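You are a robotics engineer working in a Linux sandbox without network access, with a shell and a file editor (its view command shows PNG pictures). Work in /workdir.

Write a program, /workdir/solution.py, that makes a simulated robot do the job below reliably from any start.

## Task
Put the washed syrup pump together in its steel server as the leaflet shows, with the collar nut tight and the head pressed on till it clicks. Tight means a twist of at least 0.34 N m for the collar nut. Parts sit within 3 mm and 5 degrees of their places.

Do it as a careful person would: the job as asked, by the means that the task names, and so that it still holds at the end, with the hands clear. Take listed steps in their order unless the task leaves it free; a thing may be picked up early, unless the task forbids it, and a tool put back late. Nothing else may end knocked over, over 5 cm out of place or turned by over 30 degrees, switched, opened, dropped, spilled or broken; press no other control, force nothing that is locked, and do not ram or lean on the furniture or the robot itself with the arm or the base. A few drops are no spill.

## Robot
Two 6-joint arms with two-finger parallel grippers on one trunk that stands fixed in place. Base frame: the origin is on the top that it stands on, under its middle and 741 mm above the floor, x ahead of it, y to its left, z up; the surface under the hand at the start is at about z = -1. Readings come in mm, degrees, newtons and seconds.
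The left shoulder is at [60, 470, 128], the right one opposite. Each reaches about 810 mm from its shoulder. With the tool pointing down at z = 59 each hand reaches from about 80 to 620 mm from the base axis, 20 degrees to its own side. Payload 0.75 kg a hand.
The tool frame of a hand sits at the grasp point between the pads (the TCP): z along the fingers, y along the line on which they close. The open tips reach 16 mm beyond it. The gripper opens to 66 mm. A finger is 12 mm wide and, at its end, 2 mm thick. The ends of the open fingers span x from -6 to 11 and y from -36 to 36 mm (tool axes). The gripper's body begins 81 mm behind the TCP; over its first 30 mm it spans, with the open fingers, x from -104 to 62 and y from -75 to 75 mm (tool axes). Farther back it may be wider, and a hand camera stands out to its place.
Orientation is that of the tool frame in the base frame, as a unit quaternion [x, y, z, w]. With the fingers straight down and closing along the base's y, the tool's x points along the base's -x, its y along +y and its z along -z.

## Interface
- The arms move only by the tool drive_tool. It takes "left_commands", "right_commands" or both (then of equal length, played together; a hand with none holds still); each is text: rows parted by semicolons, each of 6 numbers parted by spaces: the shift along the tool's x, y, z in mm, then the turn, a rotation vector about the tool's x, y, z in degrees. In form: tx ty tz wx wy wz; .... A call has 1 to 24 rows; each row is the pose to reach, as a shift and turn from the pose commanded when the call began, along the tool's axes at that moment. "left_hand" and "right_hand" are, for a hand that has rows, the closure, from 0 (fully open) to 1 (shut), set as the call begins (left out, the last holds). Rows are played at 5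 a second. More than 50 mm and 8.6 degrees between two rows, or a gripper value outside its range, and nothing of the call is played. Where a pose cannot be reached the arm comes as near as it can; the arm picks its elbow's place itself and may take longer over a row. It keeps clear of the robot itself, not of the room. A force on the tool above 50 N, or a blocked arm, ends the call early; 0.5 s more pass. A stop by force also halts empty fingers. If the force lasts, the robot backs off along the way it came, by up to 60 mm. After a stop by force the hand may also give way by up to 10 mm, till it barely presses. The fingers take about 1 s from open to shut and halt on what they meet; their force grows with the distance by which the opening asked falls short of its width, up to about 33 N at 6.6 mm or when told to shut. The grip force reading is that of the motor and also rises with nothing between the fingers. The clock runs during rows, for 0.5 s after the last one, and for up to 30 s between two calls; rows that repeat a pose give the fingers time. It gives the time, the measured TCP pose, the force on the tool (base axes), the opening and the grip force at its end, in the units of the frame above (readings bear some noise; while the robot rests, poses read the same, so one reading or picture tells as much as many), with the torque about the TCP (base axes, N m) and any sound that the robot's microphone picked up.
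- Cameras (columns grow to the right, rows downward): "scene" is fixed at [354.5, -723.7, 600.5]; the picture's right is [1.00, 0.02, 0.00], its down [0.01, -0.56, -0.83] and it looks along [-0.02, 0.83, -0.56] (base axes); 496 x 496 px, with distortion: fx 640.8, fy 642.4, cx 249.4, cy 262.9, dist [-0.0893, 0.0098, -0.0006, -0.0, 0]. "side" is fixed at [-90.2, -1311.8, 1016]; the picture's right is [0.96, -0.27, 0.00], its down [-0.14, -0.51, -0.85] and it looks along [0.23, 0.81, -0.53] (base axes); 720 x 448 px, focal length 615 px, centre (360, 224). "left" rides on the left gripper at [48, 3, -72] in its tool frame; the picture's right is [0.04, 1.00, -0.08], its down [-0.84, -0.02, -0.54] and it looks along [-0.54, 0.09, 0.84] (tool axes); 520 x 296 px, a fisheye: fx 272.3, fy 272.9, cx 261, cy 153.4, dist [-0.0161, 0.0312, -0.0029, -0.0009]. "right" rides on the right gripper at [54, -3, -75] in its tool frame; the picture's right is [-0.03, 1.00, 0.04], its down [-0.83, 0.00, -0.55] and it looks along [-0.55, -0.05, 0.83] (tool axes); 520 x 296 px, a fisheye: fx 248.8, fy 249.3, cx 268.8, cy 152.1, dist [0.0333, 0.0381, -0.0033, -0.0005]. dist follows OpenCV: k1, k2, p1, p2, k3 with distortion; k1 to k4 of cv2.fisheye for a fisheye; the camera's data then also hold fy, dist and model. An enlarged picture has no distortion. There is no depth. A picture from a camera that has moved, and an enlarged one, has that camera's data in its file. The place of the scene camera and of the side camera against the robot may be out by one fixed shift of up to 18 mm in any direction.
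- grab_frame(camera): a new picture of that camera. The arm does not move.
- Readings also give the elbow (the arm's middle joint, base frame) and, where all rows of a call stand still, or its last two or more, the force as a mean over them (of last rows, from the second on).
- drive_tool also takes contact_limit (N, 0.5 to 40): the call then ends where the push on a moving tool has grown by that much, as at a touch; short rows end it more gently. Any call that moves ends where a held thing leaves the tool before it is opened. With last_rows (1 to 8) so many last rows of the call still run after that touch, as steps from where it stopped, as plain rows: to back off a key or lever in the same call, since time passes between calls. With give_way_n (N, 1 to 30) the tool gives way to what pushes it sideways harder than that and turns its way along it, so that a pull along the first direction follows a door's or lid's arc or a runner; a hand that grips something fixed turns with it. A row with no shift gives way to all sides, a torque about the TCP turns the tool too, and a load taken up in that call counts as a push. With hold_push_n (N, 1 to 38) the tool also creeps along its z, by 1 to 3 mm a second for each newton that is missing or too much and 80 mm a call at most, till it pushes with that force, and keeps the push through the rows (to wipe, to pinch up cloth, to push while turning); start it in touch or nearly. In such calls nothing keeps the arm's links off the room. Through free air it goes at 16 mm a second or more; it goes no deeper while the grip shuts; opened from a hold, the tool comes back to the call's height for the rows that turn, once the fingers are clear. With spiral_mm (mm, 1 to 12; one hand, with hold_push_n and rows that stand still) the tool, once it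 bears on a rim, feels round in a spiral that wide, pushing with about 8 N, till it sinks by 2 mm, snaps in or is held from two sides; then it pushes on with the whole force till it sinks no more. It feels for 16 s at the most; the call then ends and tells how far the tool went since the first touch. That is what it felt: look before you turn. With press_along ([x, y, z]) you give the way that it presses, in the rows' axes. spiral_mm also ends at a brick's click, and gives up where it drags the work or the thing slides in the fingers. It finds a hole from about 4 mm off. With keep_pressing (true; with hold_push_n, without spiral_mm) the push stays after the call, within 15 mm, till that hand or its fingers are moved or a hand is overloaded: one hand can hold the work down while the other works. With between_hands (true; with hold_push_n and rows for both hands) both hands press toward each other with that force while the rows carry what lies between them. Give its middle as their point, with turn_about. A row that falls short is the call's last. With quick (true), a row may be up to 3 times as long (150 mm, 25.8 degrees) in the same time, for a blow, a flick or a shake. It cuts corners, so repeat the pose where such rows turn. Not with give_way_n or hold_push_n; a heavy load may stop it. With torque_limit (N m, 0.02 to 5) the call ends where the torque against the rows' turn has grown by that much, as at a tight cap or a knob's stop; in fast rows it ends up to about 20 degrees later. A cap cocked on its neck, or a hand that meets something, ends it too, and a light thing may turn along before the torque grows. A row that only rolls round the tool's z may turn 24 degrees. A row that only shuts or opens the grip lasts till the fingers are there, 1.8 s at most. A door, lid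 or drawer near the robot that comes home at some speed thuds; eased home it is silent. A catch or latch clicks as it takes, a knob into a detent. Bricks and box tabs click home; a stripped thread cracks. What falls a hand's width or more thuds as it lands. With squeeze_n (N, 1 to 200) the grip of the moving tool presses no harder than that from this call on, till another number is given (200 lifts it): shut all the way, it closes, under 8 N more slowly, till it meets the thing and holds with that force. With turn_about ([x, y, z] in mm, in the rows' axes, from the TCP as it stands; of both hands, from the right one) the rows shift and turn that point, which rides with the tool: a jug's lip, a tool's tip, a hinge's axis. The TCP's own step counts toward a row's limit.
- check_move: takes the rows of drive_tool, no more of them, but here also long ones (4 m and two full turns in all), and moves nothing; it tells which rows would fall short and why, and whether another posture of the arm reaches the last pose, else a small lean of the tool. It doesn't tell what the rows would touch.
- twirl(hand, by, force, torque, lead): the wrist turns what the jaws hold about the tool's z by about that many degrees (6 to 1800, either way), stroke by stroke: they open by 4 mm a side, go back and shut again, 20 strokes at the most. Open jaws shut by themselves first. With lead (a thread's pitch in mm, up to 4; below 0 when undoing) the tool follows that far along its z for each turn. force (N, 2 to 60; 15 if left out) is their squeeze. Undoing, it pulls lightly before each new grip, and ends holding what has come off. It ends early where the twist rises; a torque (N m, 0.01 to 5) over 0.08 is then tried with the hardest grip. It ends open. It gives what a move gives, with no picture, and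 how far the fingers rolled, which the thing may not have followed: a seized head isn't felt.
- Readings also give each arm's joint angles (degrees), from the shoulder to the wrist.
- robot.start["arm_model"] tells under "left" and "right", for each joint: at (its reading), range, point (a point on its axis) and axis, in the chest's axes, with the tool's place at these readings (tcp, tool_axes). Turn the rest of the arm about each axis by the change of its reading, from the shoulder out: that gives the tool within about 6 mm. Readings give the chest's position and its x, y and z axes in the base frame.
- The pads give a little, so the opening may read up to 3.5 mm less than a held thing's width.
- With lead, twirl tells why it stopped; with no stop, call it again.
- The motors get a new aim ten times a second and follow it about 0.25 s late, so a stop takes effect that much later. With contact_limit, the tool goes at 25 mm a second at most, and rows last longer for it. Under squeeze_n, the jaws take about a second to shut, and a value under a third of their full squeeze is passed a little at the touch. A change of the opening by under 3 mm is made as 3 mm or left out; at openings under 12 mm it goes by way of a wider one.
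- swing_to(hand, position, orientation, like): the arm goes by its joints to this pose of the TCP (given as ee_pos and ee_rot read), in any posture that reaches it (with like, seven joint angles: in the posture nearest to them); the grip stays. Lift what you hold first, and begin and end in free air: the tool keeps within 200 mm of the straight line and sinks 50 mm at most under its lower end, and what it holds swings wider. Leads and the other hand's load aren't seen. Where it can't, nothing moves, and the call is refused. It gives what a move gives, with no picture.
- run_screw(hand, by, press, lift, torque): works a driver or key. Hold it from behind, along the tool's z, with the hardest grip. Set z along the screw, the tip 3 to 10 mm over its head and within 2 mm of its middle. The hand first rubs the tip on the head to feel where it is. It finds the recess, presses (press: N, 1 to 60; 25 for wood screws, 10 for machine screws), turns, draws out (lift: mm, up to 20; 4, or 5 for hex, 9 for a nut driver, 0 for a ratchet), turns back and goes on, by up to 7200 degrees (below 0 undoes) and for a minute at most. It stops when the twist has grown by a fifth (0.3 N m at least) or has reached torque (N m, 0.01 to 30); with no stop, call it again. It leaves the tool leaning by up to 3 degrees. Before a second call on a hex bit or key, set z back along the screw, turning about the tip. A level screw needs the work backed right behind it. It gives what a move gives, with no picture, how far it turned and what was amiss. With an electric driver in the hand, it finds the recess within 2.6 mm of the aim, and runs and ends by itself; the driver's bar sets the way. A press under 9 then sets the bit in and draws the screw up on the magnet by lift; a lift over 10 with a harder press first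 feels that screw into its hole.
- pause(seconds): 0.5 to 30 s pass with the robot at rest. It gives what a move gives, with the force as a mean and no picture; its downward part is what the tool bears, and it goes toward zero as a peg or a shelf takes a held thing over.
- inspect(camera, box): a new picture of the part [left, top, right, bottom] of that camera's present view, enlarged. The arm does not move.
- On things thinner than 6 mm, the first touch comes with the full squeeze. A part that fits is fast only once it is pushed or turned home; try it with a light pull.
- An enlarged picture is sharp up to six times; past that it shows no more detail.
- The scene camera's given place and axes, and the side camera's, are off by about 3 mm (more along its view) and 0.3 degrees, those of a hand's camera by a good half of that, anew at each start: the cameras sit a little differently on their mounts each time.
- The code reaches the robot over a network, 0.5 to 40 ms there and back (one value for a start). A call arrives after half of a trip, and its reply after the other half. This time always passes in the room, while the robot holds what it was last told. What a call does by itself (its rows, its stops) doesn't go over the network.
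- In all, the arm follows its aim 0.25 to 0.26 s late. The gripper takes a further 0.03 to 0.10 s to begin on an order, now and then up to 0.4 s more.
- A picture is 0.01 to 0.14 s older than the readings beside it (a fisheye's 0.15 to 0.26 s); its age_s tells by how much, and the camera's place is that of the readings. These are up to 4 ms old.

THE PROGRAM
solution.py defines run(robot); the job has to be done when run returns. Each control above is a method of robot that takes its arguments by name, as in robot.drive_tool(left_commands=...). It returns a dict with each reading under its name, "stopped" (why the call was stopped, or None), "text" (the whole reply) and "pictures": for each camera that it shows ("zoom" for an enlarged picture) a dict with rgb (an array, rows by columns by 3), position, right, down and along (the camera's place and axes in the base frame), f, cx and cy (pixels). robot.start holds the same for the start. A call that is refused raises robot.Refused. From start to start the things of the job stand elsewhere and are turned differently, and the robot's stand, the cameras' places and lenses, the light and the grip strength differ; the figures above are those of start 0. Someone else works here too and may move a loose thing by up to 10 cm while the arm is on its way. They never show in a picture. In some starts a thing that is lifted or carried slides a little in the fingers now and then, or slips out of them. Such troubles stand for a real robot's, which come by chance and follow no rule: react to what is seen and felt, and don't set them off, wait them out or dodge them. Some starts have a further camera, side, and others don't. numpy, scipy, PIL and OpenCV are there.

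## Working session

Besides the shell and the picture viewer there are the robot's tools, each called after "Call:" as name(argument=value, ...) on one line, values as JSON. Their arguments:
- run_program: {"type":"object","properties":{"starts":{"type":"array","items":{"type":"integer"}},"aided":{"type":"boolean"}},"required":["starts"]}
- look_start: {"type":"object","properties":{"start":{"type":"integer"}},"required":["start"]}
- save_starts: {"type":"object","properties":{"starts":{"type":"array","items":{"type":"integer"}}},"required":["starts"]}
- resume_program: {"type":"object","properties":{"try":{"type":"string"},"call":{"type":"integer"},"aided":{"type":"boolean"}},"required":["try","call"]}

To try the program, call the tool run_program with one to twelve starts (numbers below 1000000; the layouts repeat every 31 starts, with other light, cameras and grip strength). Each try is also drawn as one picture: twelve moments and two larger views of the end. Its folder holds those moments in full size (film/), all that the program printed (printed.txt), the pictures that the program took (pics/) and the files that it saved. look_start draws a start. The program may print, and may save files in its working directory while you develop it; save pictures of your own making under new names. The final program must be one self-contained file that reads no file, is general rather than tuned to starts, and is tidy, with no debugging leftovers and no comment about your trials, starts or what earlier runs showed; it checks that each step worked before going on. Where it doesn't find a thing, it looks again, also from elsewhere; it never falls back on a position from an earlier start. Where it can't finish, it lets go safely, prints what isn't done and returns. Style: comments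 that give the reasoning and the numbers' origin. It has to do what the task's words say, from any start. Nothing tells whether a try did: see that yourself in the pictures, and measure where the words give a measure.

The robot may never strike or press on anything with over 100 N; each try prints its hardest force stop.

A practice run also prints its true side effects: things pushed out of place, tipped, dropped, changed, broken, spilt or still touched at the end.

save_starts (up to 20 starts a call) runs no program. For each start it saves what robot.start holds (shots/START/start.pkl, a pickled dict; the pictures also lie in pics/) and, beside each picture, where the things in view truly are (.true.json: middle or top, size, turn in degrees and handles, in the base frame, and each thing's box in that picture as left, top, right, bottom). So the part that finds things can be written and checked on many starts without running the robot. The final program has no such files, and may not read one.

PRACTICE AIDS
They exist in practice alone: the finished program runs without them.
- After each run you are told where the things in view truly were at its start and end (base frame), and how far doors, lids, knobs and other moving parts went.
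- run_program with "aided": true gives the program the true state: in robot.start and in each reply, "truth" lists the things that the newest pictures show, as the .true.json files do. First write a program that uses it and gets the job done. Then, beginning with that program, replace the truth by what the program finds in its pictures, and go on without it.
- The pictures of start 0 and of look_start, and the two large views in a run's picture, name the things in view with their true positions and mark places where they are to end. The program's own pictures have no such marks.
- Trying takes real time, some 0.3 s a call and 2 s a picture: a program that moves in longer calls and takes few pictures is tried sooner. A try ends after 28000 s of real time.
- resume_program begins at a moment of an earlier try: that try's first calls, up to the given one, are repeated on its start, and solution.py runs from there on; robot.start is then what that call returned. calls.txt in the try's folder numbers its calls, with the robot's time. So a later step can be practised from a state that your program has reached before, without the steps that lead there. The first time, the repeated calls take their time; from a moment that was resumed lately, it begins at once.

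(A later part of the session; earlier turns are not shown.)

```bash
cd /workdir && cat src/p5_plan.py
```

```text
# ---------------------------------------------------------------------------------------------
# Planning: what is in the way, how to take a part, and how to get there
# ---------------------------------------------------------------------------------------------

def block_points(low, high, spacing=14):
    """Points on the faces of a box."""
    axes = [np.linspace(a, b, int((b - a) / spacing) + 2) for a, b in zip(low, high)]
    grid = np.array(list(itertools.product(*axes)))
    return grid[np.any((grid == low) | (grid == high), axis=1)]


BODY_POINTS = np.vstack([block_points(*block) for block in GRIPPER_BLOCKS])


def finger_points(opening):
    points = []
    for side in (1, -1):
        for low, high in itertools.pairwise(finger_corners(opening, side)):
            cuts = np.linspace(low, high, int((low[0, 2] - high[0, 2]) / 7) + 2)
            points += [*cuts, *(cuts + np.roll(cuts, 1, axis=1)) / 2]
    return np.vstack(points)


class Unsurveyed:
    """Until the table has been seen, low things may stand anywhere and leaflets along its far side."""

    @staticmethod
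    def distance(points):
        x, _, z = points.T
        return np.minimum(z - 110, np.maximum(440 - x, z - 285))


class Post:
    """An upright cylinder in the way."""

    def __init__(self, x, y, radius, top):
        self.middle, self.radius, self.top = np.array([x, y]), radius, top

    def distance(self, points):
        return np.maximum(norm(points[:, :2] - self.middle, axis=1) - self.radius, points[:, 2] - self.top)


class Grasp:
    """How a part is taken: across this width, with its axis at this height lying this far
    beyond the TCP, best at this lean of the tool, and with this squeeze."""

    def __init__(self, width, height, depth, lean, force):
        self.width, self.height, self.depth, self.lean, self.force = width, height, depth, lean, force


GRASPS = {
    "server": Grasp(13.6, 84.0, 6.0, 10, 200),   # by a wall
    "lid": Grasp(43.4, 21.0, 9.0, 10, 200), "cylinder": Grasp(43.0, 95.5, 10.0, 15, 25),
    "ball": Grasp(12.7, 6.35, 12.0, 0, 15), "spring": Grasp(24.0, 35.0, 8.0, 15, 12),
    "plunger": Grasp(17.8, 91.0, 6.0, 15, 200), "nut": Grasp(54.6, 13.0, 9.0, 0, 200),
    "ring": Grasp(29.2, 7.0, 11.5, 5, 15), "head": Grasp(45.0, 21.5, 10.0, 10, 200),
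}


class Seat:
    """Where a part goes. Its own height `lip` passes the top of the part `mouth`, lined up to
    within `slack`. It is let go with its foot at the height `release` on its parent, or where it
    meets the force, and comes to rest at the height `rest`."""

    def __init__(self, mouth, lip, parent, release, rest, force=10, slack=0.5):
        self.mouth, self.lip, self.parent = mouth, lip, parent
        self.release, self.rest, self.force, self.slack = release, rest, force, slack


SEATS = {
    "lid": Seat("server", 0, "server", 86.0, 90.7),
    "cylinder": Seat("lid", 0, "lid", -58.5, -62.2),
    "inlet ball": Seat("cylinder", 0, "cylinder", 101.0, 5.7, slack=1.5),
    "spring": Seat("cylinder", 0, "cylinder", 76.0, 12.0, slack=0.9),
    "plunger": Seat("cylinder", 0, "cylinder", 51.0, 54.4),
    "nut": Seat("plunger", 18, "lid", 27.0, 25.5),
    "ring": Seat("plunger", 0, "nut", 27.0, 22.4),
    "outlet ball": Seat("plunger", 0, "plunger", 104.0, 87.6, slack=0.9),
    "head": Seat("plunger", 0, "plunger", 83.0, 88.0, force=12),
}
STICKING = ("plunger", "head")


def grasp_of(name):
    return GRASPS[name.split()[-1]]


class Planner:
    """Checks poses against the reach of the arms and against all that stands on the table."""

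    LEANS = (0, 5, 10, 15, 20, 26, 32, 38)
    BACK_OFF = 45.0   # along the fingers: there the camera has the part in full view, and near

    def __init__(self, scene):
        self.scene = scene
        # The camera mast at the origin and the feet of the arms.
        self.fixtures = [Post(0, 0, 50, 1000), *(Post(*SHOULDER[hand][:2], 75, 100) for hand in HANDS)]
        self.clutter = Unsurveyed
        self.failed = []   # grips that went wrong: (place, hand, yaw)

    def distance(self, points, but=()):
        """From each point to the nearest thing, the table and things in the hands aside."""
        gap = np.full(len(points), 60.0)
        low, high = points.min(axis=0) - 60, points.max(axis=0) + 60
        for name, parent in self.scene.parent.items():
            if name not in but and parent not in HANDS:
                pose, shape = self.scene.pose(name), shape_of(name)
                if np.all(pose[:3, 3] > low - 105) and np.all(pose[:3, 3] < high + 105):
                    gap = np.minimum(gap, shape.distance(apply(inverse(pose), points) / self.scene.scale))
        for thing in (*self.fixtures, self.clutter):
            gap = np.minimum(gap, thing.distance(points))
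        return gap

    def room(self, hand, pose, opening, touching=(), load=None, doubt=6):
        """The least gap around gripper, forearm and load; the named parts do not count.

        What is far from the fingertips is known less well and counts as nearer by the doubt.
        """
        elbow, wrist, _ = arm_points(hand, joints_for(hand, pose))
        near = finger_points(opening) if load is None else np.vstack([finger_points(opening), load])
        body = apply(pose, BODY_POINTS)
        return min(self.distance(apply(pose, near), touching).min(),
                   self.distance(body, touching).min() - doubt, body[:, 2].min() - self.scene.table - 6,
                   self.distance(np.linspace(wrist, elbow, 8)).min() - 32 - doubt)

    def strain(self, hand, poses, holding=None):
        """How awkward the poses are for the arm: 0 is easy, and beyond its range infinite."""
        q = np.array([self.scene.joints_at(hand, pose) for pose in poses])
        spare = np.minimum(q - JOINT_LOW, JOINT_HIGH - q).min()
        load = max(shoulder_load(joints, weight_of(holding)) for joints in q)
        if spare < 0 or load > 10.8:
            return np.inf
        return max(0, 1 - spare / 15) ** 2 + (abs(q[:, 3]).max() / 70) ** 2 + max(0, load - 9.3) ** 2

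    def tool_at(self, name, place, yaw, lean):
        """The tool's pose when it holds the part upright with its foot at the place."""
        grasp, axes = grasp_of(name), pointing_down(yaw, lean)
        offset = grasp.height * self.scene.scale * UP - axes @ (PAD_X, 0, grasp.depth)
        corner = offset[2] + (finger_corners(0, 1)[0] @ axes[2]).min()   # it stays off the table
        return frame(axes, place + offset + max(0, 1.5 - corner) * UP)

    def opening_for(self, name):
        return min(FULL_OPENING, grasp_of(name).width + 18)

    def pick_cost(self, hand, name, place, yaw, lean, doubt=6):
        pose = self.tool_at(name, place, yaw, lean)
        back = shifted(pose, -self.BACK_OFF * pose[:3, 2])
        poses = [pose, nudged(pose, step_between(pose, back) / 2), back, shifted(pose, 40 * UP)]
        if not in_range(self.scene.joints_at(hand, pose)):
            return np.inf
        room = np.inf
        for pose in poses:
            room = min(room, self.room(hand, pose, self.opening_for(name), (name,), doubt=doubt))
            if room < 2:
                return np.inf
        return self.strain(hand, poses, name) + 6 / (room - 1)

    def entry_place(self, name, above=0.0):
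        """Where a part's foot is when it is about to enter."""
        seat = SEATS[name]
        return self.scene.points(seat.mouth, shape_of(seat.mouth).height * UP) + (above - seat.lip) * UP

    def release_place(self, name):
        return self.scene.points(SEATS[name].parent, SEATS[name].release * UP)

    def head_place(self):
        """Where the head's foot is in the finished pump, with the plunger upright."""
        rise = sum(SEATS[name].rest for name in ("cylinder", "plunger", "head"))
        return self.scene.pose("lid")[:3, 3] + self.scene.scale * rise * UP

    def place_cost(self, hand, name, yaw, lean):
        places = self.entry_place(name, 14 + SEATS[name].lip), self.release_place(name)
        poses = [self.tool_at(name, place, yaw, lean) for place in places]
        cost = self.strain(hand, poses, name)
        if cost < np.inf:
            room = min(self.room(hand, pose, self.opening_for(name), PARTS) for pose in poses)
            cost += np.inf if room < 5 else 6 / (room - 1)
        return cost

    def yaws(self, hand, place, step=15):
        return heading(place - SHOULDER[hand]) + np.arange(-120, 121, step)

    def grips(self, name, tight=True):
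        """All ways to take a part where it stands: (cost, hand, yaw, lean), the best first.

        In a tight corner the search gets finer and gives up the gripper's safety margin.
        """
        pose, ways = self.scene.pose(name), []
        failed = [way for place, *way in self.failed if norm(place - pose[:3, 3]) < 12]
        for step, leans, doubt in ((15, self.LEANS, 6), (4, range(-10, 45, 2), -2)):
            for hand in HANDS:
                for yaw, lean in itertools.product(self.yaws(hand, pose[:3, 3], step), leans):
                    # The head's spout has to pass between the fingers.
                    if name != "head" or abs(wrap(heading(pose[:, 0]) - yaw, 180)) < 32:
                        cost = (self.pick_cost(hand, name, pose[:3, 3], yaw, lean, doubt)
                                + ((lean - grasp_of(name).lean) / 22) ** 2
                                + (wrap(yaw - heading(pose[:3, 3] - SHOULDER[hand])) / 150) ** 2
                                + sum(2 for who, was in failed if who == hand and abs(yaw - was) < 20))
                        if cost < np.inf:
                            ways.append((cost, hand, yaw, lean))
            if ways or not tight:
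                break
        return sorted(ways)

    def grip_cost(self, name):
        """How hard it is to take a part with all margins kept; 10 if that cannot be done."""
        ways = self.grips(name, tight=False) if name in self.scene.parent else []
        return min([10] + [way[0] for way in ways])

    def blocker(self, name):
        """Another loose part without which this one could be taken, or None."""
        before = self.scene.snapshot()
        for other in PARTS[1:]:
            if other != name and self.scene.parent.get(other) == "table":
                self.scene.forget(other)
                freed = self.grip_cost(name) < 10
                self.scene.revert(before)
                if freed:
                    return other
        return None

    def rehearse(self, names, shift):
        """How hard each of these parts will be to take at its turn, with the server shifted so."""
        scene, before, costs = self.scene, self.scene.snapshot(), {}
        scene.nominal["server"] = shifted(scene.nominal["server"], shift)
        for name, seat in SEATS.items():
            if name in names:
                costs[name] = self.grip_cost(name)
            scene.put(name, seat.parent, frame(position=seat.rest * UP), [0] * 6)
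        scene.revert(before)
        return costs

    def wall_grip(self, shift):
        """The best way to drag the empty server: cost, hand, yaw, lean and the middle of the wall to hold.

        The leading wall is best, since the server then trails straight behind it.
        """
        pose, ways = self.scene.pose("server"), []
        for hand, side, flip, lean in itertools.product(HANDS, range(0, 360, 90), (90, -90), self.LEANS):
            middle, yaw = rot_z(side) @ (53.8, 0, 0), heading(pose[:, 0]) + side + flip
            place = self.scene.points("server", middle)
            cost = sum(self.pick_cost(hand, "server", place + way, yaw, lean) for way in (0, shift))
            ways.append((cost + (lean / 25) ** 2 - 0.5 * unit(place - pose[:3, 3]) @ unit(shift), hand, yaw, lean, middle))
        return min(ways, key=lambda way: way[0])

    def server_shift(self):
        """How to shift the empty server if it shuts a part in, or None."""
        scene, place = self.scene, self.scene.pose("server")[:3, 3]
        near = [name for name in scene.parent if norm(scene.pose(name)[:3, 3] - place) < 260]
        now = self.rehearse(near, 0)
        shut_in = [name for name in now if now[name] == 10 and self.rehearse([name], 1000 * UP)[name] < 10]
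        if not shut_in:
            return None
        skin = np.vstack([scene.points("server", SHAPES["server"].skin) + z * UP for z in (5, 20)])
        least, shifts = min(12, self.distance(skin, ["server"]).min() - 1), [(sum(now.values()), None)]
        for shift in np.vstack([circle(radius, 0, 12) for radius in (30, 60, 90)]):
            if all(self.distance(skin + share * shift, ["server"]).min() > least for share in np.linspace(0.1, 1, 10)):
                # From 520 mm on, the nearer hand has to lean to reach the pump.
                far = max(0, min(norm((place + shift - SHOULDER[hand])[:2]) for hand in HANDS) - 520)
                cost = self.wall_grip(shift)[0] / 4 + (far / 50) ** 2 + norm(shift) / 150
                if cost < 10 and min(self.rehearse(shut_in, shift).values()) < 10:
                    shifts.append((cost + sum(self.rehearse(near, shift).values()), shift))
        return min(shifts, key=lambda pair: pair[0])[1]

    def place_yaw(self, hand, name, lean, twist):
        """The best yaw of the tool at the seat, with its cost. Twist is the part's yaw less the
        tool's: lid and spout have to lie square to the server."""
        server = self.scene.pose("server")
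        outward = heading(server[:3, 3] - SHOULDER[hand])
        if name in ("lid", "head"):
            yaws = outward + wrap(heading(server[:, 0]) - twist - outward + np.arange(0, 360, 90))
        else:
            yaws = self.yaws(hand, server[:3, 3])
        return min((self.place_cost(hand, name, yaw, lean) + ((yaw - outward) / 100) ** 2, yaw) for yaw in yaws)

    def direct(self, name):
        """The best way for one hand to take a part and seat it, or None."""
        best, known = (np.inf, None), {}
        for cost, hand, yaw, lean in self.grips(name):
            if cost > best[0]:
                break
            twist = heading(self.scene.pose(name)[:, 0]) - yaw if name in ("lid", "head") else 0
            if (hand, lean, twist) not in known:
                known[hand, lean, twist] = self.place_yaw(hand, name, lean, twist)[0]
            best = min(best, (cost + known[hand, lean, twist], (hand, yaw, lean)), key=lambda pair: pair[0])
        return best[1]

    def free_spots(self, name):
        """Places on the table with room for a part, those handiest for both arms first. With each
        come the points round it where something stands."""
        grid, shape = table_grid((40, -520), (660, 520), 4, self.scene.table), shape_of(name)
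        gaps = np.min([self.distance(grid.reshape(-1, 3) + height * UP, (name,)) for height in (5, 20)], axis=0)
        free = gaps.reshape(grid.shape[:2]) > 3
        room = 4 * cv2.distanceTransform(np.uint8(free), cv2.DIST_L2, 5)
        spots, spare = grid[::4, ::4].reshape(-1, 3), room[::4, ::4].ravel() - shape.girth
        farthest = np.max([norm((spots - SHOULDER[hand])[:, :2], axis=1) for hand in HANDS], axis=0)
        cost = np.maximum(farthest, 520) / 40 + 40 / np.maximum(spare, 1) + np.maximum(200 - spots[:, 0], 0) / 60
        usable = (spare > 7) & (spots[:, 0] > 125)
        for spot in spots[usable][np.argsort(cost[usable])]:
            yield spot, grid[~free][norm(grid[~free] - spot, axis=1) < shape.radius + 20] - spot

    def spot_for(self, hand, name, lean, twist):
        """A free spot where this grip can put a part, to be seated from there; with the tool's yaw."""
        def cost(spot, around, yaw):
            gap = shape_of(name).distance(around @ rot_z(yaw + twist) + 10 * UP).min(initial=20)
            return np.inf if gap < 7 else self.pick_cost(hand, name, spot, yaw, lean) + 10 / gap

        before = self.scene.snapshot()
        try:
            for spot, around in itertools.islice(self.free_spots(name), 70):
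                least, yaw = min((cost(spot, around, yaw), yaw) for yaw in self.yaws(hand, spot)[3:-3])
                self.scene.put(name, "table", frame(rot_z(yaw + twist), (*spot[:2], 0)), [0] * 6)
                if least < np.inf and self.direct(name):
                    return spot, yaw
        finally:
            self.scene.revert(before)
        return None

    def relay(self, name):
        """The best way to take a part that has to go by a free spot, or None."""
        tried = set()
        for _, hand, yaw, lean in self.grips(name):
            if (hand, lean) not in tried:
                tried.add((hand, lean))
                if self.spot_for(hand, name, lean, heading(self.scene.pose(name)[:, 0]) - yaw):
                    return hand, yaw, lean
        return None

    def viewpoint(self, hand, point, overhead):
        """A pose from which the hand's camera sees a point, aslant or from straight above; or None."""
        poses = []
        distances, leans = ((120, 150), (-12, -20)) if overhead else ((170, 200), (0, 12))
        for distance, lean, swing in itertools.product(distances, leans, range(-165, 166, 15)):
            axes = pointing_down(heading(point - SHOULDER[hand]) + swing, lean)
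            eye = frame(axes) @ self.scene.mount[hand]
            pose = frame(axes, point + distance * (UP if overhead else -eye[:3, 2]) - eye[:3, 3])
            cost = self.strain(hand, [pose]) + abs(swing) / 150 + distance / 100
            if cost < np.inf and self.room(hand, pose, FULL_OPENING) > 12:
                poses.append((cost, pose))
        return min(poses, key=lambda pair: pair[0], default=(0, None))[1]

    def stroke(self, hand):
        """The least lean that lets the hand swing well round the nut, and the yaws from and to."""
        place, strokes = self.scene.pose("nut")[:3, 3], []
        for lean in self.LEANS:
            def free(yaw):
                pose = self.tool_at("nut", place, yaw, lean)
                return self.strain(hand, [pose]) < 1.5 and self.room(hand, pose, FULL_OPENING, PARTS) > 8

            for is_free, yaws in itertools.groupby(self.yaws(hand, place), free):
                yaws = list(yaws)
                half = min(90, (yaws[-1] - yaws[0]) / 2)
                if is_free and half >= 15:
                    strokes.append((lean + 600 / half, lean, np.mean(yaws) + half, np.mean(yaws) - half))
        if not strokes:
            raise Trouble("no room to turn the nut")
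        return min(strokes)[1:]

    def load_points(self, hand):
        name = self.scene.held_by(hand)
        return None if name is None else apply(self.scene.relative(name), self.scene.scale * shape_of(name).skin)

    def within_reach(self, hand, pose):
        """The pose, drawn in or pushed out as far as the arm's reach demands, and tilted as its wrist does."""
        outward = unit((pose[:3, 3] - SHOULDER[hand]) * (1, 1, 0))
        postures = (self.scene.joints_at(hand, shifted(pose, shift * outward))
                    for shift in sorted(range(-240, 241, 10), key=abs))
        q = next((q for q in postures if in_range(q[:3])), self.scene.joints_at(hand, pose))
        return self.scene.tool(hand, np.clip(q, JOINT_LOW, JOINT_HIGH))

    def carry_cost(self, hand, pose):
        room = self.room(hand, pose, self.scene.opening[hand], load=self.load_points(hand))
        return min(self.strain(hand, [pose], self.scene.held_by(hand)), 10) + 30 / max(room, 1)

    def route(self, hand, goal):
        """Poses up, round the shoulder and down to the goal, no higher than needed."""
        start, load = self.scene.tool(hand), self.load_points(hand)
        opening = self.scene.opening[hand]
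        wanted = min(22, *(self.room(hand, pose, opening, load=load) - 2 for pose in (start, goal)))
        best = (-np.inf, None)
        for height in np.arange(min(start[2, 3], goal[2, 3]), 430, 25):
            tops = [self.within_reach(hand, shifted(pose, max(0, height - pose[2, 3]) * UP)) for pose in (start, goal)]
            across = [self.within_reach(hand, pose) for pose in arc(hand, *tops)]
            legs = [between(start, tops[0], 30, 7), across, between(tops[1], goal, 30, 7)]
            gaps = [min(self.room(hand, pose, opening, load=load) for pose in leg) for leg in legs]
            # The arm trails its rows and cuts corners, so the way across needs more room.
            lowest = min(apply(pose, finger_points(opening) if load is None else load)[:, 2].min() for pose in across)
            spare = min(gaps[0] - wanted, gaps[2] - wanted, gaps[1] - 22, lowest - self.scene.table - 35)
            best = max(best, (spare, legs), key=lambda pair: pair[0])
            if spare >= 0:
                break
        if best[0] < -14:
            raise NoWay(f"no clear way for the {hand} hand")
        return best[1]


def arc(hand, start, end):
    """Poses between two others, swinging round the shoulder as the arm itself does."""
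    foot = frame(position=SHOULDER[hand])
    angles = [heading(pose[:3, 3] - SHOULDER[hand]) for pose in (start, end)]
    first, last = (inverse(foot @ frame(rot_z(a))) @ pose for a, pose in zip(angles, (start, end)))
    spins = [heading(-pose[:3, 0]) for pose in (first, last)]
    first, last = (frame(rot_z(-spin) @ pose[:3, :3], pose[:3, 3]) for spin, pose in zip(spins, (first, last)))
    step, swing, spin = step_between(first, last), angles[1] - angles[0], spins[1] - spins[0]
    length = norm(step[:3]) + np.radians(abs(swing)) * max(first[0, 3], last[0, 3])
    count = int(max(length / 38, (abs(swing + spin) + norm(step[3:])) / 7)) + 1
    return [foot @ frame(rot_z(angles[0] + share * swing))
            @ nudged(nudged(first, share * step), np.r_[0, 0, 0, 0, 0, spins[0] + share * spin])
            for share in np.arange(1, count + 1) / count]
```

```bash
cd /workdir && cat src/p2_shapes.py && cat src/p3_filter.py
```

```text
# ---------------------------------------------------------------------------------------------
# Shapes. Sizes were measured in enlarged pictures; the whole pump shares one scale factor,
# which the filter finds anew. A part's origin is the middle of its foot, z its axis.
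# ---------------------------------------------------------------------------------------------

class Shape:
    """What a part looks like and what room it takes.

    rings (radius, z), squares (half width, z) and lines (polylines) are its sharp edges.
    rods (start, end, radius) are round walls, whose outline depends on the eye.
    tubes (inner radius, outer radius, bottom, top) and boxes (the same in half widths) are solid.
    """

    SPACING = 2.5   # between edge samples
    ROUGH = 0.12    # how far the true edges may lie from these
    SKIN = 0.3      # solids shrink by this, so that they do not hide their own edges
    SURE = 0.6      # share of the outline that has to show: the part gives 0.7 up, others under 0.45

    def __init__(self, rings=(), squares=(), lines=(), rods=(), tubes=(), boxes=(), period=0):
        self.rods = [(np.array(a, float), np.array(b, float), r) for a, b, r in rods]
        self.tubes, self.boxes = tubes, boxes
        self.period = period   # the turn about z that leaves its looks unchanged; 0: any
        self.height = max(solid[3] for solid in (*tubes, *boxes))
        self.curves = []
        for radius, z in rings:
            points = circle(radius, z, max(28, int(2 * np.pi * radius / self.SPACING)))
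            self.curves.append((points, unit(np.cross(UP, points))))
        sides = [[rot_z(a) @ (w, -w, z), rot_z(a) @ (w, w, z)]
                 for w, z in squares for a in range(0, 360, 90)]
        for line in (*sides, *lines):
            pieces = [self.along(a, b) for a, b in itertools.pairwise(np.array(line, float))]
            self.curves.append(tuple(np.vstack(column) for column in zip(*pieces)))
        self.skin = self.outer_points()
        self.radius = norm(self.skin[:, :2], axis=1).max()
        self.girth = max(solid[1] for solid in (*tubes, *boxes))   # the same without corners and spout

    def along(self, start, end):
        count = int(np.clip(norm(end - start) / self.SPACING, 1, 22))
        points = start + (np.arange(count)[:, None] + 0.5) / count * (end - start)
        return points, np.tile(unit(end - start), (count, 1))

    def outer_points(self):
        points = [circle(r, z, 16) for _, r, low, high in self.tubes
                  for z in np.linspace(low, high, int((high - low) / 12) + 2)]
        for _, w, low, high in self.boxes:
            for z, angle in itertools.product((low, high), range(0, 360, 90)):
                points.append(np.linspace((w, -w, z), (w, w, z), 9) @ rot_z(angle).T)
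        points += [np.linspace(a, b, 6) + (0, 0, dz) for a, b, r in self.slanted_rods() for dz in (-r, r)]
        return np.vstack(points)

    def slanted_rods(self):
        return [rod for rod in self.rods if norm((rod[1] - rod[0])[:2]) > 0]

    def outlines(self, eye):
        for start, end, radius in self.rods:
            axis = unit(end - start)
            toward = eye - start - axis * (axis @ (eye - start))
            cosine = radius / max(norm(toward), 1e-6)
            if cosine < 0.9:
                for side in (1, -1):
                    out = cosine * unit(toward) + side * np.sqrt(1 - cosine ** 2) * np.cross(axis, unit(toward))
                    yield self.along(start + radius * out, end + radius * out)

    def edges(self, eye):
        """Points, tangents and curve numbers of the edges that an eye (in its frame) can see."""
        curves = [*self.curves, *self.outlines(eye)]
        points, tangents = (np.vstack(column) for column in zip(*curves))
        numbers = np.concatenate([np.full(len(c[0]), k) for k, c in enumerate(curves)])
        seen = ~self.hides(eye, points, self.SKIN)
        return points[seen], tangents[seen], numbers[seen]

    def hides(self, eye, points, shrink):
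        """Whether the line from each point to the eye passes through the solids."""
        ray = eye - points
        ray[abs(ray) < 1e-6] = 1e-6
        hidden = np.zeros(len(points), bool)
        for square, solids in ((False, self.tubes), (True, self.boxes)):
            for inner, outer, low, high in solids:
                ends = (np.array([[low + shrink], [high - shrink]]) - points[:, 2]) / ray[:, 2]
                enter, leave = np.clip(ends.min(0), 0, 1), np.clip(ends.max(0), 0, 1)
                farthest = np.maximum(*(norm((points + t[:, None] * ray)[:, :2], np.inf if square else 2, 1)
                                        for t in (enter, leave)))
                if square:
                    walls = ((outer - shrink) * np.array([[[-1]], [[1]]]) - points[:, :2]) / ray[:, :2]
                    crosses = np.maximum(enter, walls.min(0).max(1)) < np.minimum(leave, walls.max(0).min(1))
                else:
                    nearest = np.clip(-(points * ray)[:, :2].sum(1) / (ray[:, :2] ** 2).sum(1), enter, leave)
                    crosses = norm((points + nearest[:, None] * ray)[:, :2], axis=1) < outer - shrink
                hidden |= (enter < leave) & crosses & (farthest > inner + shrink)
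        for start, end, radius in self.slanted_rods():
            for bead in np.linspace(start, end, 8):
                share = np.clip(((bead - points) * ray).sum(1) / (ray * ray).sum(1), 0, 1)
                hidden |= norm(points + share[:, None] * ray - bead, axis=1) < radius - shrink
        return hidden

    def distance(self, points):
        """Distance from points to the part, with its bores taken as filled."""
        gaps = []
        for order, solids in ((2, self.tubes), (np.inf, self.boxes)):
            radial = norm(points[:, :2], order, 1)
            for _, outer, low, high in solids:
                side, end = radial - outer, np.maximum(low - points[:, 2], points[:, 2] - high)
                gaps.append(np.where((side > 0) & (end > 0), np.hypot(side, end), np.maximum(side, end)))
        for start, end, radius in self.slanted_rods():
            share = np.clip((points - start) @ (end - start) / norm(end - start) ** 2, 0, 1)
            gaps.append(norm(points - start - share[:, None] * (end - start), axis=1) - radius)
        return np.min(gaps, axis=0)


class Ball(Shape):
    """A mirror ball. On the table its rim is faint, but the horizon in it is plain to see."""

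    def __init__(self, radius, on_table):
        super().__init__(tubes=[(0, radius, 0, 2 * radius)])
        self.on_table = on_table

    def edges(self, eye):
        middle = self.radius * UP
        view = unit(eye - middle)
        across = unit(np.cross(view, (0.31, 0.95, 0.02)))
        ring = circle(1, 0, 32 if self.on_table else 96)
        sine = self.radius / norm(eye - middle)
        rim = sine * view + np.sqrt(1 - sine ** 2) * (ring[:, :1] * across + ring[:, 1:2] * np.cross(view, across))
        curves = [rim, unit(view + ring)] if self.on_table else [rim]
        tangents = [unit(np.roll(curve, -1, 0) - np.roll(curve, 1, 0)) for curve in curves]
        return middle + self.radius * np.vstack(curves), np.vstack(tangents), np.arange(len(curves)).repeat(len(ring))


class Coil(Shape):
    """A right-handed spring whose ends lie flat. Its edges are the two sides of its wire."""

    ROUGH = 0.3   # the wire is faceted, and its underside mirrors the table
    SURE = 0.47

    def __init__(self, radius, wire, height, turns, flat):
        super().__init__(tubes=[(radius - wire, radius + wire, 0, height)], period=360)
        wound = (np.arange(16 * turns) + 0.5) / 16
        self.wire = wire
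        self.path = np.c_[radius * np.cos(2 * np.pi * wound), radius * np.sin(2 * np.pi * wound),
                          np.interp(wound, [flat, turns - flat], [wire + 0.5, height - wire - 0.5])]

    def edges(self, eye):
        tangents = unit(np.gradient(self.path, axis=0))
        side = self.wire * unit(np.cross(tangents, eye - self.path))
        quarters = np.arange(2 * len(side)) * 4 // (2 * len(side))
        return np.vstack([self.path + side, self.path - side]), np.vstack([tangents] * 2), quarters


def wall(radius, low, high):
    return (0, 0, low), (0, 0, high), radius


SERVER_CORNERS = [[(x, y, 20), (x, y, 97.8)] for x in (-60.6, 60.6) for y in (-60.6, 60.6)]
NECK = dict(rings=[(21.55, 29.7), (19.3, 29.7), (18.0, 28.4), (21.7, 10.1)], rods=[wall(21.75, 10.5, 28)],
            tubes=[(18.0, 21.6, 0, 28.4), (19.3, 21.55, 20, 29.7)])
SHAPES = {
    "server": Shape(
        squares=[(60.6, 97.8), (48.3, 97.8), (47.0, 96.1)], lines=SERVER_CORNERS,
        boxes=[(47.0, 60.6, 0, 96.1), (48.3, 60.6, 90, 97.8)], period=90),
    "closed": Shape(   # the server under its lid, for finding it again
        squares=[(60.6, 97.8), (57.6, 100.6)], lines=SERVER_CORNERS, boxes=[(0, 60.6, 0, 97.8)], period=90),
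    "lid": Shape(squares=[(57.6, 10.0)], boxes=[(15, 57.6, 7, 10.0), (15, 46.3, 0, 8)], period=90, **NECK),
    "neck": Shape(**NECK),   # of the seated lid, whose edge cannot be told from the server's rim in glare
    "cylinder": Shape(
        rings=[(21.5, 99.8), (15.6, 99.8), (14.1, 98.4), (21.5, 91.2), (17.65, 0)],
        rods=[wall(17.65, 1, 90), wall(21.5, 91.2, 99.8)],
        tubes=[(14.1, 17.65, 0, 95), (14.1, 21.5, 91.2, 98.4), (15.6, 21.5, 95, 99.8)]),
    "ball": Ball(6.35, on_table=True), "lifted ball": Ball(6.35, on_table=False),
    "spring": Coil(11.25, 0.95, 43.0, turns=7, flat=0.65),
    "plunger": Shape(
        rings=[(8.3, 101.5), (7.3, 101.5), (13.8, 11.9), (13.75, 0.5), (13.8, 4.7), (13.8, 7.2)],
        rods=[wall(8.9, 13, 57), wall(8.9, 57, 100.5), wall(13.8, 1, 11.9)],
        tubes=[(7.3, 8.9, 10, 100.6), (7.3, 8.3, 90, 101.5), (0, 13.8, 0, 11.9)]),
    "nut": Shape(
        rings=[(27.2, 22.4), (9.4, 22.4), (27.25, 0)], rods=[wall(27.5, 0, 22.4)],
        tubes=[(9.4, 27.2, 0, 22.4)]),
    "ring": Shape(
        rings=[(14.6, 13.6), (10.3, 13.6), (9.3, 12.65), (14.6, 0)], rods=[wall(14.6, 0, 13.6)],
        tubes=[(9.3, 14.6, 0, 12.65), (10.3, 14.6, 9, 13.6)]),
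    # The spout points along the head's x.
    "head": Shape(
        rings=[(18.55, 29.3), (22.5, 25.4), (22.5, 17.5), (15.65, 0)],
        rods=[wall(22.5, 17.5, 25.4), wall(15.65, 0, 14), ((23, 0, 20.5), (56, 0, 20.5), 4.85),
              ((62.8, 0, 16), (66.9, 0, 7), 4.85)],
        tubes=[(0, 15.65, 0, 18), (0, 22.5, 17.5, 25.4), (0, 18.55, 20, 29.3)], period=360),
}

# The gripper in tool axes, measured in pictures from the side. A finger is a wedge; each row
# is one cut through it: z, x from and to, and y from and to beyond half the opening.
FINGER = np.array([(16.5, -1.4, 8.7, 0.0, 1.2), (-31, -17.9, 21.0, 4.4, 22.0),
                   (-47, -24.0, 30.0, 6.5, 26.0), (-70, -24.0, 30.0, 8.0, 27.0)])
# The three edges of a fingertip that stand out against the table in the hand's own camera.
FINGER_OUTLINE = np.array([[(-1.4, -0.1, 16.5), (-11.2, 2.55, -11.5)], [(-1.4, -0.1, 16.5), (8.7, -0.1, 16.5)],
                           [(8.7, 0.8, 16.5), (14.05, 13.95, -11.5)]])
PAD_X = 3.5        # the middle of the fingertips
TIP_Z = FINGER[0, 0]
FULL_OPENING = 66.0
# Rail, hand camera, the bracket opposite to it and the wrist, by their opposite corners.
GRIPPER_BLOCKS = [((-18, -74, -96), (22, 74, -70)), ((20, -13, -95), (67, 13, -66)),
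                  ((-112, -26, -142), (-30, 26, -96)), ((-36, -30, -200), (22, 30, -96))]


def finger_corners(opening, side):
    """Corners of each cut through one finger, in order round the cut."""
    return np.array([[(x, side * (opening / 2 + y), z) for x, y in ((x0, y0), (x1, y0), (x1, y1), (x0, y1))]
                     for z, x0, x1, y0, y1 in FINGER])


def fingers_hide(eye, points, opening, margin=0.8):
    """Whether the line from each point to the eye (in tool axes) passes through a finger."""
    hidden = np.zeros(len(points), bool)
    for side in (1, -1):
        for low, high in itertools.pairwise(finger_corners(opening, side)):
            planes = ConvexHull(np.vstack([low, high]), qhull_options="QJ").equations
            outside = points @ planes[:, :3].T + planes[:, 3] - margin
            rate = (eye - points) @ planes[:, :3].T
            crossing = -outside / np.where(abs(rate) < 1e-9, 1e-9, rate)
            enter = np.where(rate < 0, crossing, 0).max(axis=1)
            leave = np.where(rate >= 0, crossing, 1).min(axis=1)
            hidden |= np.maximum(enter, 0) < np.minimum(leave, 1)
    return hidden


def finger_edges(opening):
    """The fingertips' outline, like Shape.edges."""
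    ends = np.vstack([(FINGER_OUTLINE + (0, opening / 2, 0)) * (1, side, 1) for side in (1, -1)])
    points = np.vstack([np.linspace(a, b, 18)[1:-1] for a, b in ends])
    return points, unit(ends[:, 1] - ends[:, 0]).repeat(16, axis=0), np.arange(len(ends)).repeat(16)


# ---------------------------------------------------------------------------------------------
# The filter: where everything is, and how wrong the arms and cameras read
# ---------------------------------------------------------------------------------------------

PARTS = ("server", "lid", "cylinder", "inlet ball", "spring", "plunger", "nut", "ring",
         "outlet ball", "head")   # in the leaflet's order


def shape_of(name):
    return SHAPES[name.split()[-1]]


class Fit:
    """How well a part's outline lay on a picture: the share of its samples that met an edge."""

    def __init__(self, share=0.0, samples=0, surprise=0.0, state=None, spread=None, shape=Shape):
        self.share, self.samples, self.surprise = share, samples, surprise
        self.state, self.spread = state, spread
        # It takes less to correct a part where it is expected than to tell it from all other things.
        self.fair = bool(samples >= 20 and share >= 0.75 * shape.SURE and surprise < 5)
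        self.sure = bool(samples >= 50 and share >= shape.SURE and surprise < 5)

    def __bool__(self):
        return self.fair


class Scene:
    """An extended Kalman filter over small corrections to all poses."""

    # Standard deviations. Those of the cameras and arms follow the task's description.
    ARM_DOUBT = {"joints": [0.8, 1, 1, 3, 3, 3], "sag": [0.8] * 3, "base": [7] * 3 + [0.4] * 3,
                 "tip": [2.5] * 3, "local": [0.7] * 3 + [0.15] * 3, "mount": [1.3] * 3 + [0.2] * 3}
    LOCAL_RANGE = 150.0   # travel after which the unexplained rest of an arm's error is new
    # Play of the seated parts: shifts, and turns about a point 30 mm up, where the plunger is guided.
    PLAY = {"lid": [0.8, 0.8, 0, 0, 0, 0.5], "cylinder": [0.25, 0.25, 0.1, 0, 0, 0], "nut": [0.3, 0.3, 0.3, 0, 0, 0],
            "plunger": [0.3, 0.3, 0.6, 1.3, 1.3, 0], "ring": [0.5, 0.5, 0, 0, 0, 0]}

    def __init__(self, start):
        doubts = {"scale": [0.025], "table": [6.0], "scene": [9] * 3 + [0.3] * 3, "side": [9] * 3 + [0.3] * 3}
        doubts.update({(hand, key): doubt for hand in HANDS for key, doubt in self.ARM_DOUBT.items()})
< truncated lines 273-277 >
...t["table"]] = 0.985, -4.0
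        self.spread = np.diag(np.concatenate(list(doubts.values())) ** 2.0)
        self.parent, self.nominal = {}, {}   # a part rests on "table", on a part, or is in a hand
        self.pinned = {}
        self.q = {hand: joints_for(hand, read_pose(start, hand)) for hand in HANDS}
        self.opening = {hand: start[hand + "_opening"] for hand in HANDS}
        self.mount = {hand: inverse(read_pose(start, hand)) @ Picture(hand, start["pictures"][hand]).given
                      for hand in HANDS}
        self.random = np.random.default_rng(0)

    # ----- poses -----

    def value(self, key, state=None):
        return (self.state if state is None else state)[self.slot[key]]

    @property
    def scale(self):
        return self.value("scale")[0]

    @property
    def table(self):
        return self.value("table")[0]

    def tool(self, hand, q=None, state=None):
        """Where the tool truly is when the motors read q."""
        q = self.q[hand] if q is None else q
        joints, sag, base, tip, local = (self.value((hand, key), state)
                                         for key in ("joints", "sag", "base", "tip", "local"))
        true = q + joints
        levers = np.sin(np.radians([q[1] + UPPER_ARM_SKEW, q[1] + q[2], q[1] + q[2] + q[4]]))
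        true[[1, 2, 4]] += sag * levers
        foot = frame(position=SHOULDER[hand])
        return nudged(nudged(foot, base) @ inverse(foot) @ forward(hand, true) @ frame(position=tip), local)

    def joints_at(self, hand, pose):
        """The motor readings at which the tool is truly at the pose."""
        read = pose
        for _ in range(3):
            q = joints_for(hand, read)
            read = forward(hand, q) @ inverse(self.tool(hand, q)) @ pose
        return joints_for(hand, read)

    def eye(self, picture, state=None):
        if picture.camera in HANDS:
            mount = nudged(self.mount[picture.camera], self.value((picture.camera, "mount"), state))
            return self.tool(picture.camera, picture.q, state) @ mount
        return nudged(picture.given, self.value(picture.camera, state))

    def relative(self, name, state=None):
        """A part's pose on its parent."""
        return nudged(self.nominal[name], self.value(name, state))

    def pose(self, name, state=None):
        if name in HANDS:
            return self.tool(name, state=state)
        pose, parent = self.relative(name, state), self.parent[name]
        if parent == "table":
            return shifted(pose, self.value("table", state) * UP)
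        if parent not in HANDS:
            pose[:3, 3] *= self.value("scale", state)
        return self.pose(parent, state) @ pose

    def points(self, name, points):
        return apply(self.pose(name), self.scale * np.asarray(points, float))

    def stack(self, name):
        """A part and all that rests on it."""
        return [name] + [top for rider, parent in self.parent.items() if parent == name for top in self.stack(rider)]

    def held_by(self, hand):
        return next((name for name, parent in self.parent.items() if parent == hand), None)

    # ----- changes -----

    def put(self, name, parent, pose, doubt, pivot=(0, 0, 0)):
        """Place a part anew. Its doubts are shifts and turns about the pivot, in the parent's axes."""
        slot = self.slot[name]
        self.parent[name], self.nominal[name] = parent, pose
        self.state[slot] = self.spread[slot, :] = self.spread[:, slot] = 0
        self.loosen(name, doubt, pivot)

    def loosen(self, name, doubt, pivot=(0, 0, 0)):
        modes = np.eye(6)
        lever = self.relative(name)[:3, :3] @ -np.asarray(pivot, float)
        modes[:3, 3:] = np.radians(np.cross(np.eye(3), lever).T)
        modes = modes * doubt
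        if not shape_of(name).period:   # a round part's turn about its axis cannot be seen
            axis = self.relative(name)[:3, 2]
            modes[3:] -= np.outer(axis, axis @ modes[3:])
        self.spread[np.ix_(self.slot[name], self.slot[name])] += modes @ modes.T

    def pin(self, name, height):
        """From now on a part counts as lying square at this height on its parent, within its play."""
        yaw = heading(self.relative(name)[:, 0])
        self.pinned[name] = frame(rot_z(yaw - wrap(yaw, 90)), height * UP)
        self.shaken()

    def shaken(self, times=1.0):
        """After a touch, the server may have slid and its parts lie anywhere within their play."""
        self.loosen("server", times * np.array([1, 1, 0, 0, 0, 1.5]))
        for name, seat in self.pinned.items():
            self.put(name, self.parent[name], seat, self.PLAY[name], 30 * UP)

    def doubt_arm(self, hand, times):
        slot = self.slot[hand, "local"]
        self.spread[slot, slot] += np.square(times * np.array(self.ARM_DOUBT["local"]))

    def forget(self, name):
        self.parent.pop(name, None)

    def swap(self, one, other):
        for entries in (self.slot, self.parent, self.nominal):
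            entries.update({b: entries.pop(a) for a, b in ((one, other), (other, one)) if a in entries})

    def snapshot(self):
        return self.state.copy(), self.spread.copy(), dict(self.parent), dict(self.nominal)

    def revert(self, snapshot):
        self.state, self.spread, self.parent, self.nominal = (item.copy() for item in snapshot)

    def moved(self, hand, q):
        """Take a new reading. The farther the arm went, the less its local error is known."""
        step = step_between(forward(hand, self.q[hand]), forward(hand, q))
        kept = np.exp(-(norm(step[:3]) + 2 * norm(step[3:]) + 0.3) / self.LOCAL_RANGE)
        slot = self.slot[hand, "local"]
        self.state[slot] *= kept
        self.spread[slot, :] *= kept
        self.spread[:, slot] *= kept
        self.spread[slot, slot] += (1 - kept ** 2) * np.square(self.ARM_DOUBT["local"])
        self.q[hand] = q

    # ----- pictures -----

    def in_camera(self, picture, name, state):
        """Pose in the camera's frame and scale of a part, or of a hand's fingers."""
        scale = 1.0 if name in HANDS else self.value("scale", state)[0]
        return inverse(self.eye(picture, state)) @ self.pose(name, state), scale

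    def sensitivity(self, picture, name):
        """How that pose (6 rows) and scale (1 row) change with the state."""
        owners, link = {"scale", "table", picture.camera}, name
        while link is not None:
            owners.add(link)
            link = self.parent.get(link)
        pose, scale = self.in_camera(picture, name, self.state)
        rows = np.zeros((7, len(self.state)))
        for key, slot in self.slot.items():
            if (key[0] if isinstance(key, tuple) else key) in owners:
                for index in slot:
                    state = self.state.copy()
                    state[index] += 1e-3
                    other, other_scale = self.in_camera(picture, name, state)
                    rows[:, index] = np.r_[step_between(pose, other), other_scale / scale - 1] / 1e-3
        return rows

    def hidden(self, picture, points, but=(), state=None):
        """Whether other parts or the camera's own fingers stand before points in the base frame."""
        eye = self.eye(picture, state)[:3, 3]
        hidden = np.zeros(len(points), bool)
        for other in self.parent:
            if other not in but:
                back = inverse(self.pose(other, state))
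                hidden |= shape_of(other).hides(apply(back, eye) / self.scale,
                                                apply(back, points) / self.scale, Shape.SKIN)
        if picture.camera in HANDS and picture.camera not in but:
            back = inverse(self.tool(picture.camera, picture.q, state))
            hidden |= fingers_hide(apply(back, eye), apply(back, points), self.opening[picture.camera])
        return hidden

    def looks_of(self, name):
        if name.endswith("ball") and self.parent[name] != "table":
            return SHAPES["lifted ball"]
        return SHAPES["neck"] if name == "lid" and name in self.pinned else shape_of(name)

    def samples(self, picture, name, state):
        """The visible edge samples in the camera's frame: origin, points, normals, curve numbers."""
        pose, scale = self.in_camera(picture, name, state)
        if name in HANDS:
            points, tangents, curves = finger_edges(self.opening[name])
        else:
            points, tangents, curves = self.looks_of(name).edges(inverse(pose)[:3, 3] / scale)
        points = apply(pose, scale * points)
        seen = picture.holds(picture.project(points))
        seen[seen] = ~self.hidden(picture, apply(self.eye(picture, state), points[seen]), (name,), state)
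        points = points[seen]
        return pose[:3, 3], points, picture.normals(points, tangents[seen] @ pose[:3, :3].T), curves[seen]

    def coarse_step(self, picture, origin, points, normals, doubt):
        """The best of many poses drawn from the doubt, narrowed down round by round."""
        pick = self.random.permutation(len(points))[:130]
        points, normals = points[pick], normals[pick]
        values, vectors = np.linalg.eigh(doubt)
        root = vectors * np.sqrt(np.maximum(values, 0))
        # Order the modes by how far they move the outline, in pixels.
        _, reach, modes = np.linalg.svd(pixel_rates(picture, origin, points).reshape(-1, 7) @ root,
                                        full_matrices=False)
        reach, root = reach / np.sqrt(len(points)), root @ modes.T
        if reach[0] < 0.8:
            return np.zeros(7)
        tolerance = max(2.0, reach[0] / 6)
        draws = 1.4 * self.random.standard_normal((int(np.clip(150 * reach[0], 600, 5000)), 7))
        for _ in range(int(np.log(tolerance / 1.5) / np.log(1.5)) + 3):
            steps = draws @ root.T
            turns = Rotation.from_rotvec(steps[:, 3:6], degrees=True).as_matrix() * (1 + steps[:, 6, None, None])
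            pixels = picture.project((points - origin) @ turns.transpose(0, 2, 1) + origin + steps[:, None, :3])
            score = (np.exp(-0.5 * (picture.edge_distance(pixels, normals) / tolerance) ** 2).mean(axis=1)
                     - 0.004 * (draws ** 2).sum(axis=1))
            best = draws[np.argsort(-score)[:60]]
            jitter = np.minimum(0.5, 0.8 * tolerance / (reach + 1e-9))
            draws = np.vstack([best, best.repeat(20, axis=0) + jitter * self.random.standard_normal((1200, 7))])
            tolerance = max(1.3, tolerance / 1.5)
        return root @ best[0]

    def fit(self, picture, name):
        """Lay a part's outline on the picture, without changing the filter yet."""
        origin, points, normals, _ = self.samples(picture, name, self.state)
        if len(points) < 20:
            return Fit()
        rows = self.sensitivity(picture, name)
        cross = self.spread @ rows.T
        doubt = rows @ cross
        units = np.array([1, 1, 1, 1, 1, 1, 0.01])
        weight = np.linalg.inv(doubt + np.diag(1e-6 * units ** 2))
        state = self.state + cross @ weight @ self.coarse_step(picture, origin, points, normals, doubt)
        shape = Shape if name in HANDS else shape_of(name)
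        rough = shape.ROUGH * picture.data["f"] / np.median(norm(points, axis=1))
        for reach in max(1.3, 1.3 * rough) * np.array([3.0, 2.3, 1.9, 1.55, 1.55]):
            origin, points, normals, curves = self.samples(picture, name, state)
            if len(points) < 20:
                return Fit()
            offsets, found = picture.nearest_edge(picture.project(points), normals, reach)
            rates = np.einsum("ni,nik->nk", normals, pixel_rates(picture, origin, points))
            # A curve errs as a whole (by its roughness and 0.4 px of blur), so however many
            # samples it has, it counts as six at most.
            weights = found * np.minimum(1, 6 / np.bincount(curves)[curves]) / (0.4 ** 2 + rough ** 2)
            weights = weights / (1 + (2.5 * offsets / reach) ** 2)
            information = rates.T @ (weights[:, None] * rates)
            gain = cross @ np.linalg.inv(np.eye(7) + information @ doubt)
            state = self.state + gain @ (rates.T @ (weights * offsets) + information @ rows @ (state - self.state))
        step = rows @ (state - self.state)
        spread = self.spread - gain @ information @ cross.T
        return Fit(np.mean(found & (abs(offsets) < reach / 1.55)), len(points), np.sqrt(step @ weight @ step),
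                   state, (spread + spread.T) / 2, shape)

    def fit_any_turn(self, picture, name):
        """The best fit from eight turns about the part's axis."""
        before, index, fits = self.snapshot(), self.slot[name][5], []
        for angle in range(-180, 180, 45):
            self.state[index] = angle
            self.spread[index, :] = self.spread[:, index] = 0
            self.spread[index, index] = 20 ** 2
            fits.append(self.fit(picture, name))
        self.revert(before)
        return max(fits, key=lambda fit: (bool(fit), fit.share))

    def see(self, picture, name, surprise=5.0):
        """Fit a part and learn from it, if its outline lies within so many deviations of its expected place."""
        any_turn = name in PARTS and self.spread.diagonal()[self.slot[name][5]] > 45 ** 2
        fit = (self.fit_any_turn if any_turn else self.fit)(picture, name)
        if fit and fit.surprise < surprise:
            self.state, self.spread = fit.state, fit.spread
        return fit

    def middle_in(self, picture, name):
        """The pixel of a part's middle, and how it changes with the state."""
        pose, scale = self.in_camera(picture, name, self.state)
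        middle = apply(pose, [scale * shape_of(name).height / 2 * UP])
        return picture.project(middle)[0], pixel_rates(picture, pose[:3, 3], middle)[0] @ self.sensitivity(picture, name)

    def doubt_in(self, picture, name):
        """By how many pixels a part may lie off its expected place in a picture."""
        rows = self.middle_in(picture, name)[1]
        return np.sqrt(np.trace(rows @ self.spread @ rows.T))

    def sighted(self, picture, name, pixel):
        """What follows if a part's middle shows at this pixel, give or take two."""
        expected, rows = self.middle_in(picture, name)
        cross, miss = self.spread @ rows.T, pixel - expected
        weight = np.linalg.inv(rows @ cross + 2.0 ** 2 * np.eye(2))
        return Fit(surprise=np.sqrt(miss @ weight @ miss), state=self.state + cross @ weight @ miss,
                   spread=self.spread - cross @ weight @ cross.T)


def pixel_rates(picture, origin, points):
    """Pixel motion of points per mm of shift, degree of turn and unit of growth about the origin."""
    arms = points - origin
    motions = [*np.eye(3), *(np.radians(np.cross(axis, arms)) for axis in np.eye(3)), arms]
    pixels = picture.project(points)
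    return np.stack([(picture.project(points + 1e-3 * motion) - pixels) / 1e-3 for motion in motions], -1)
```

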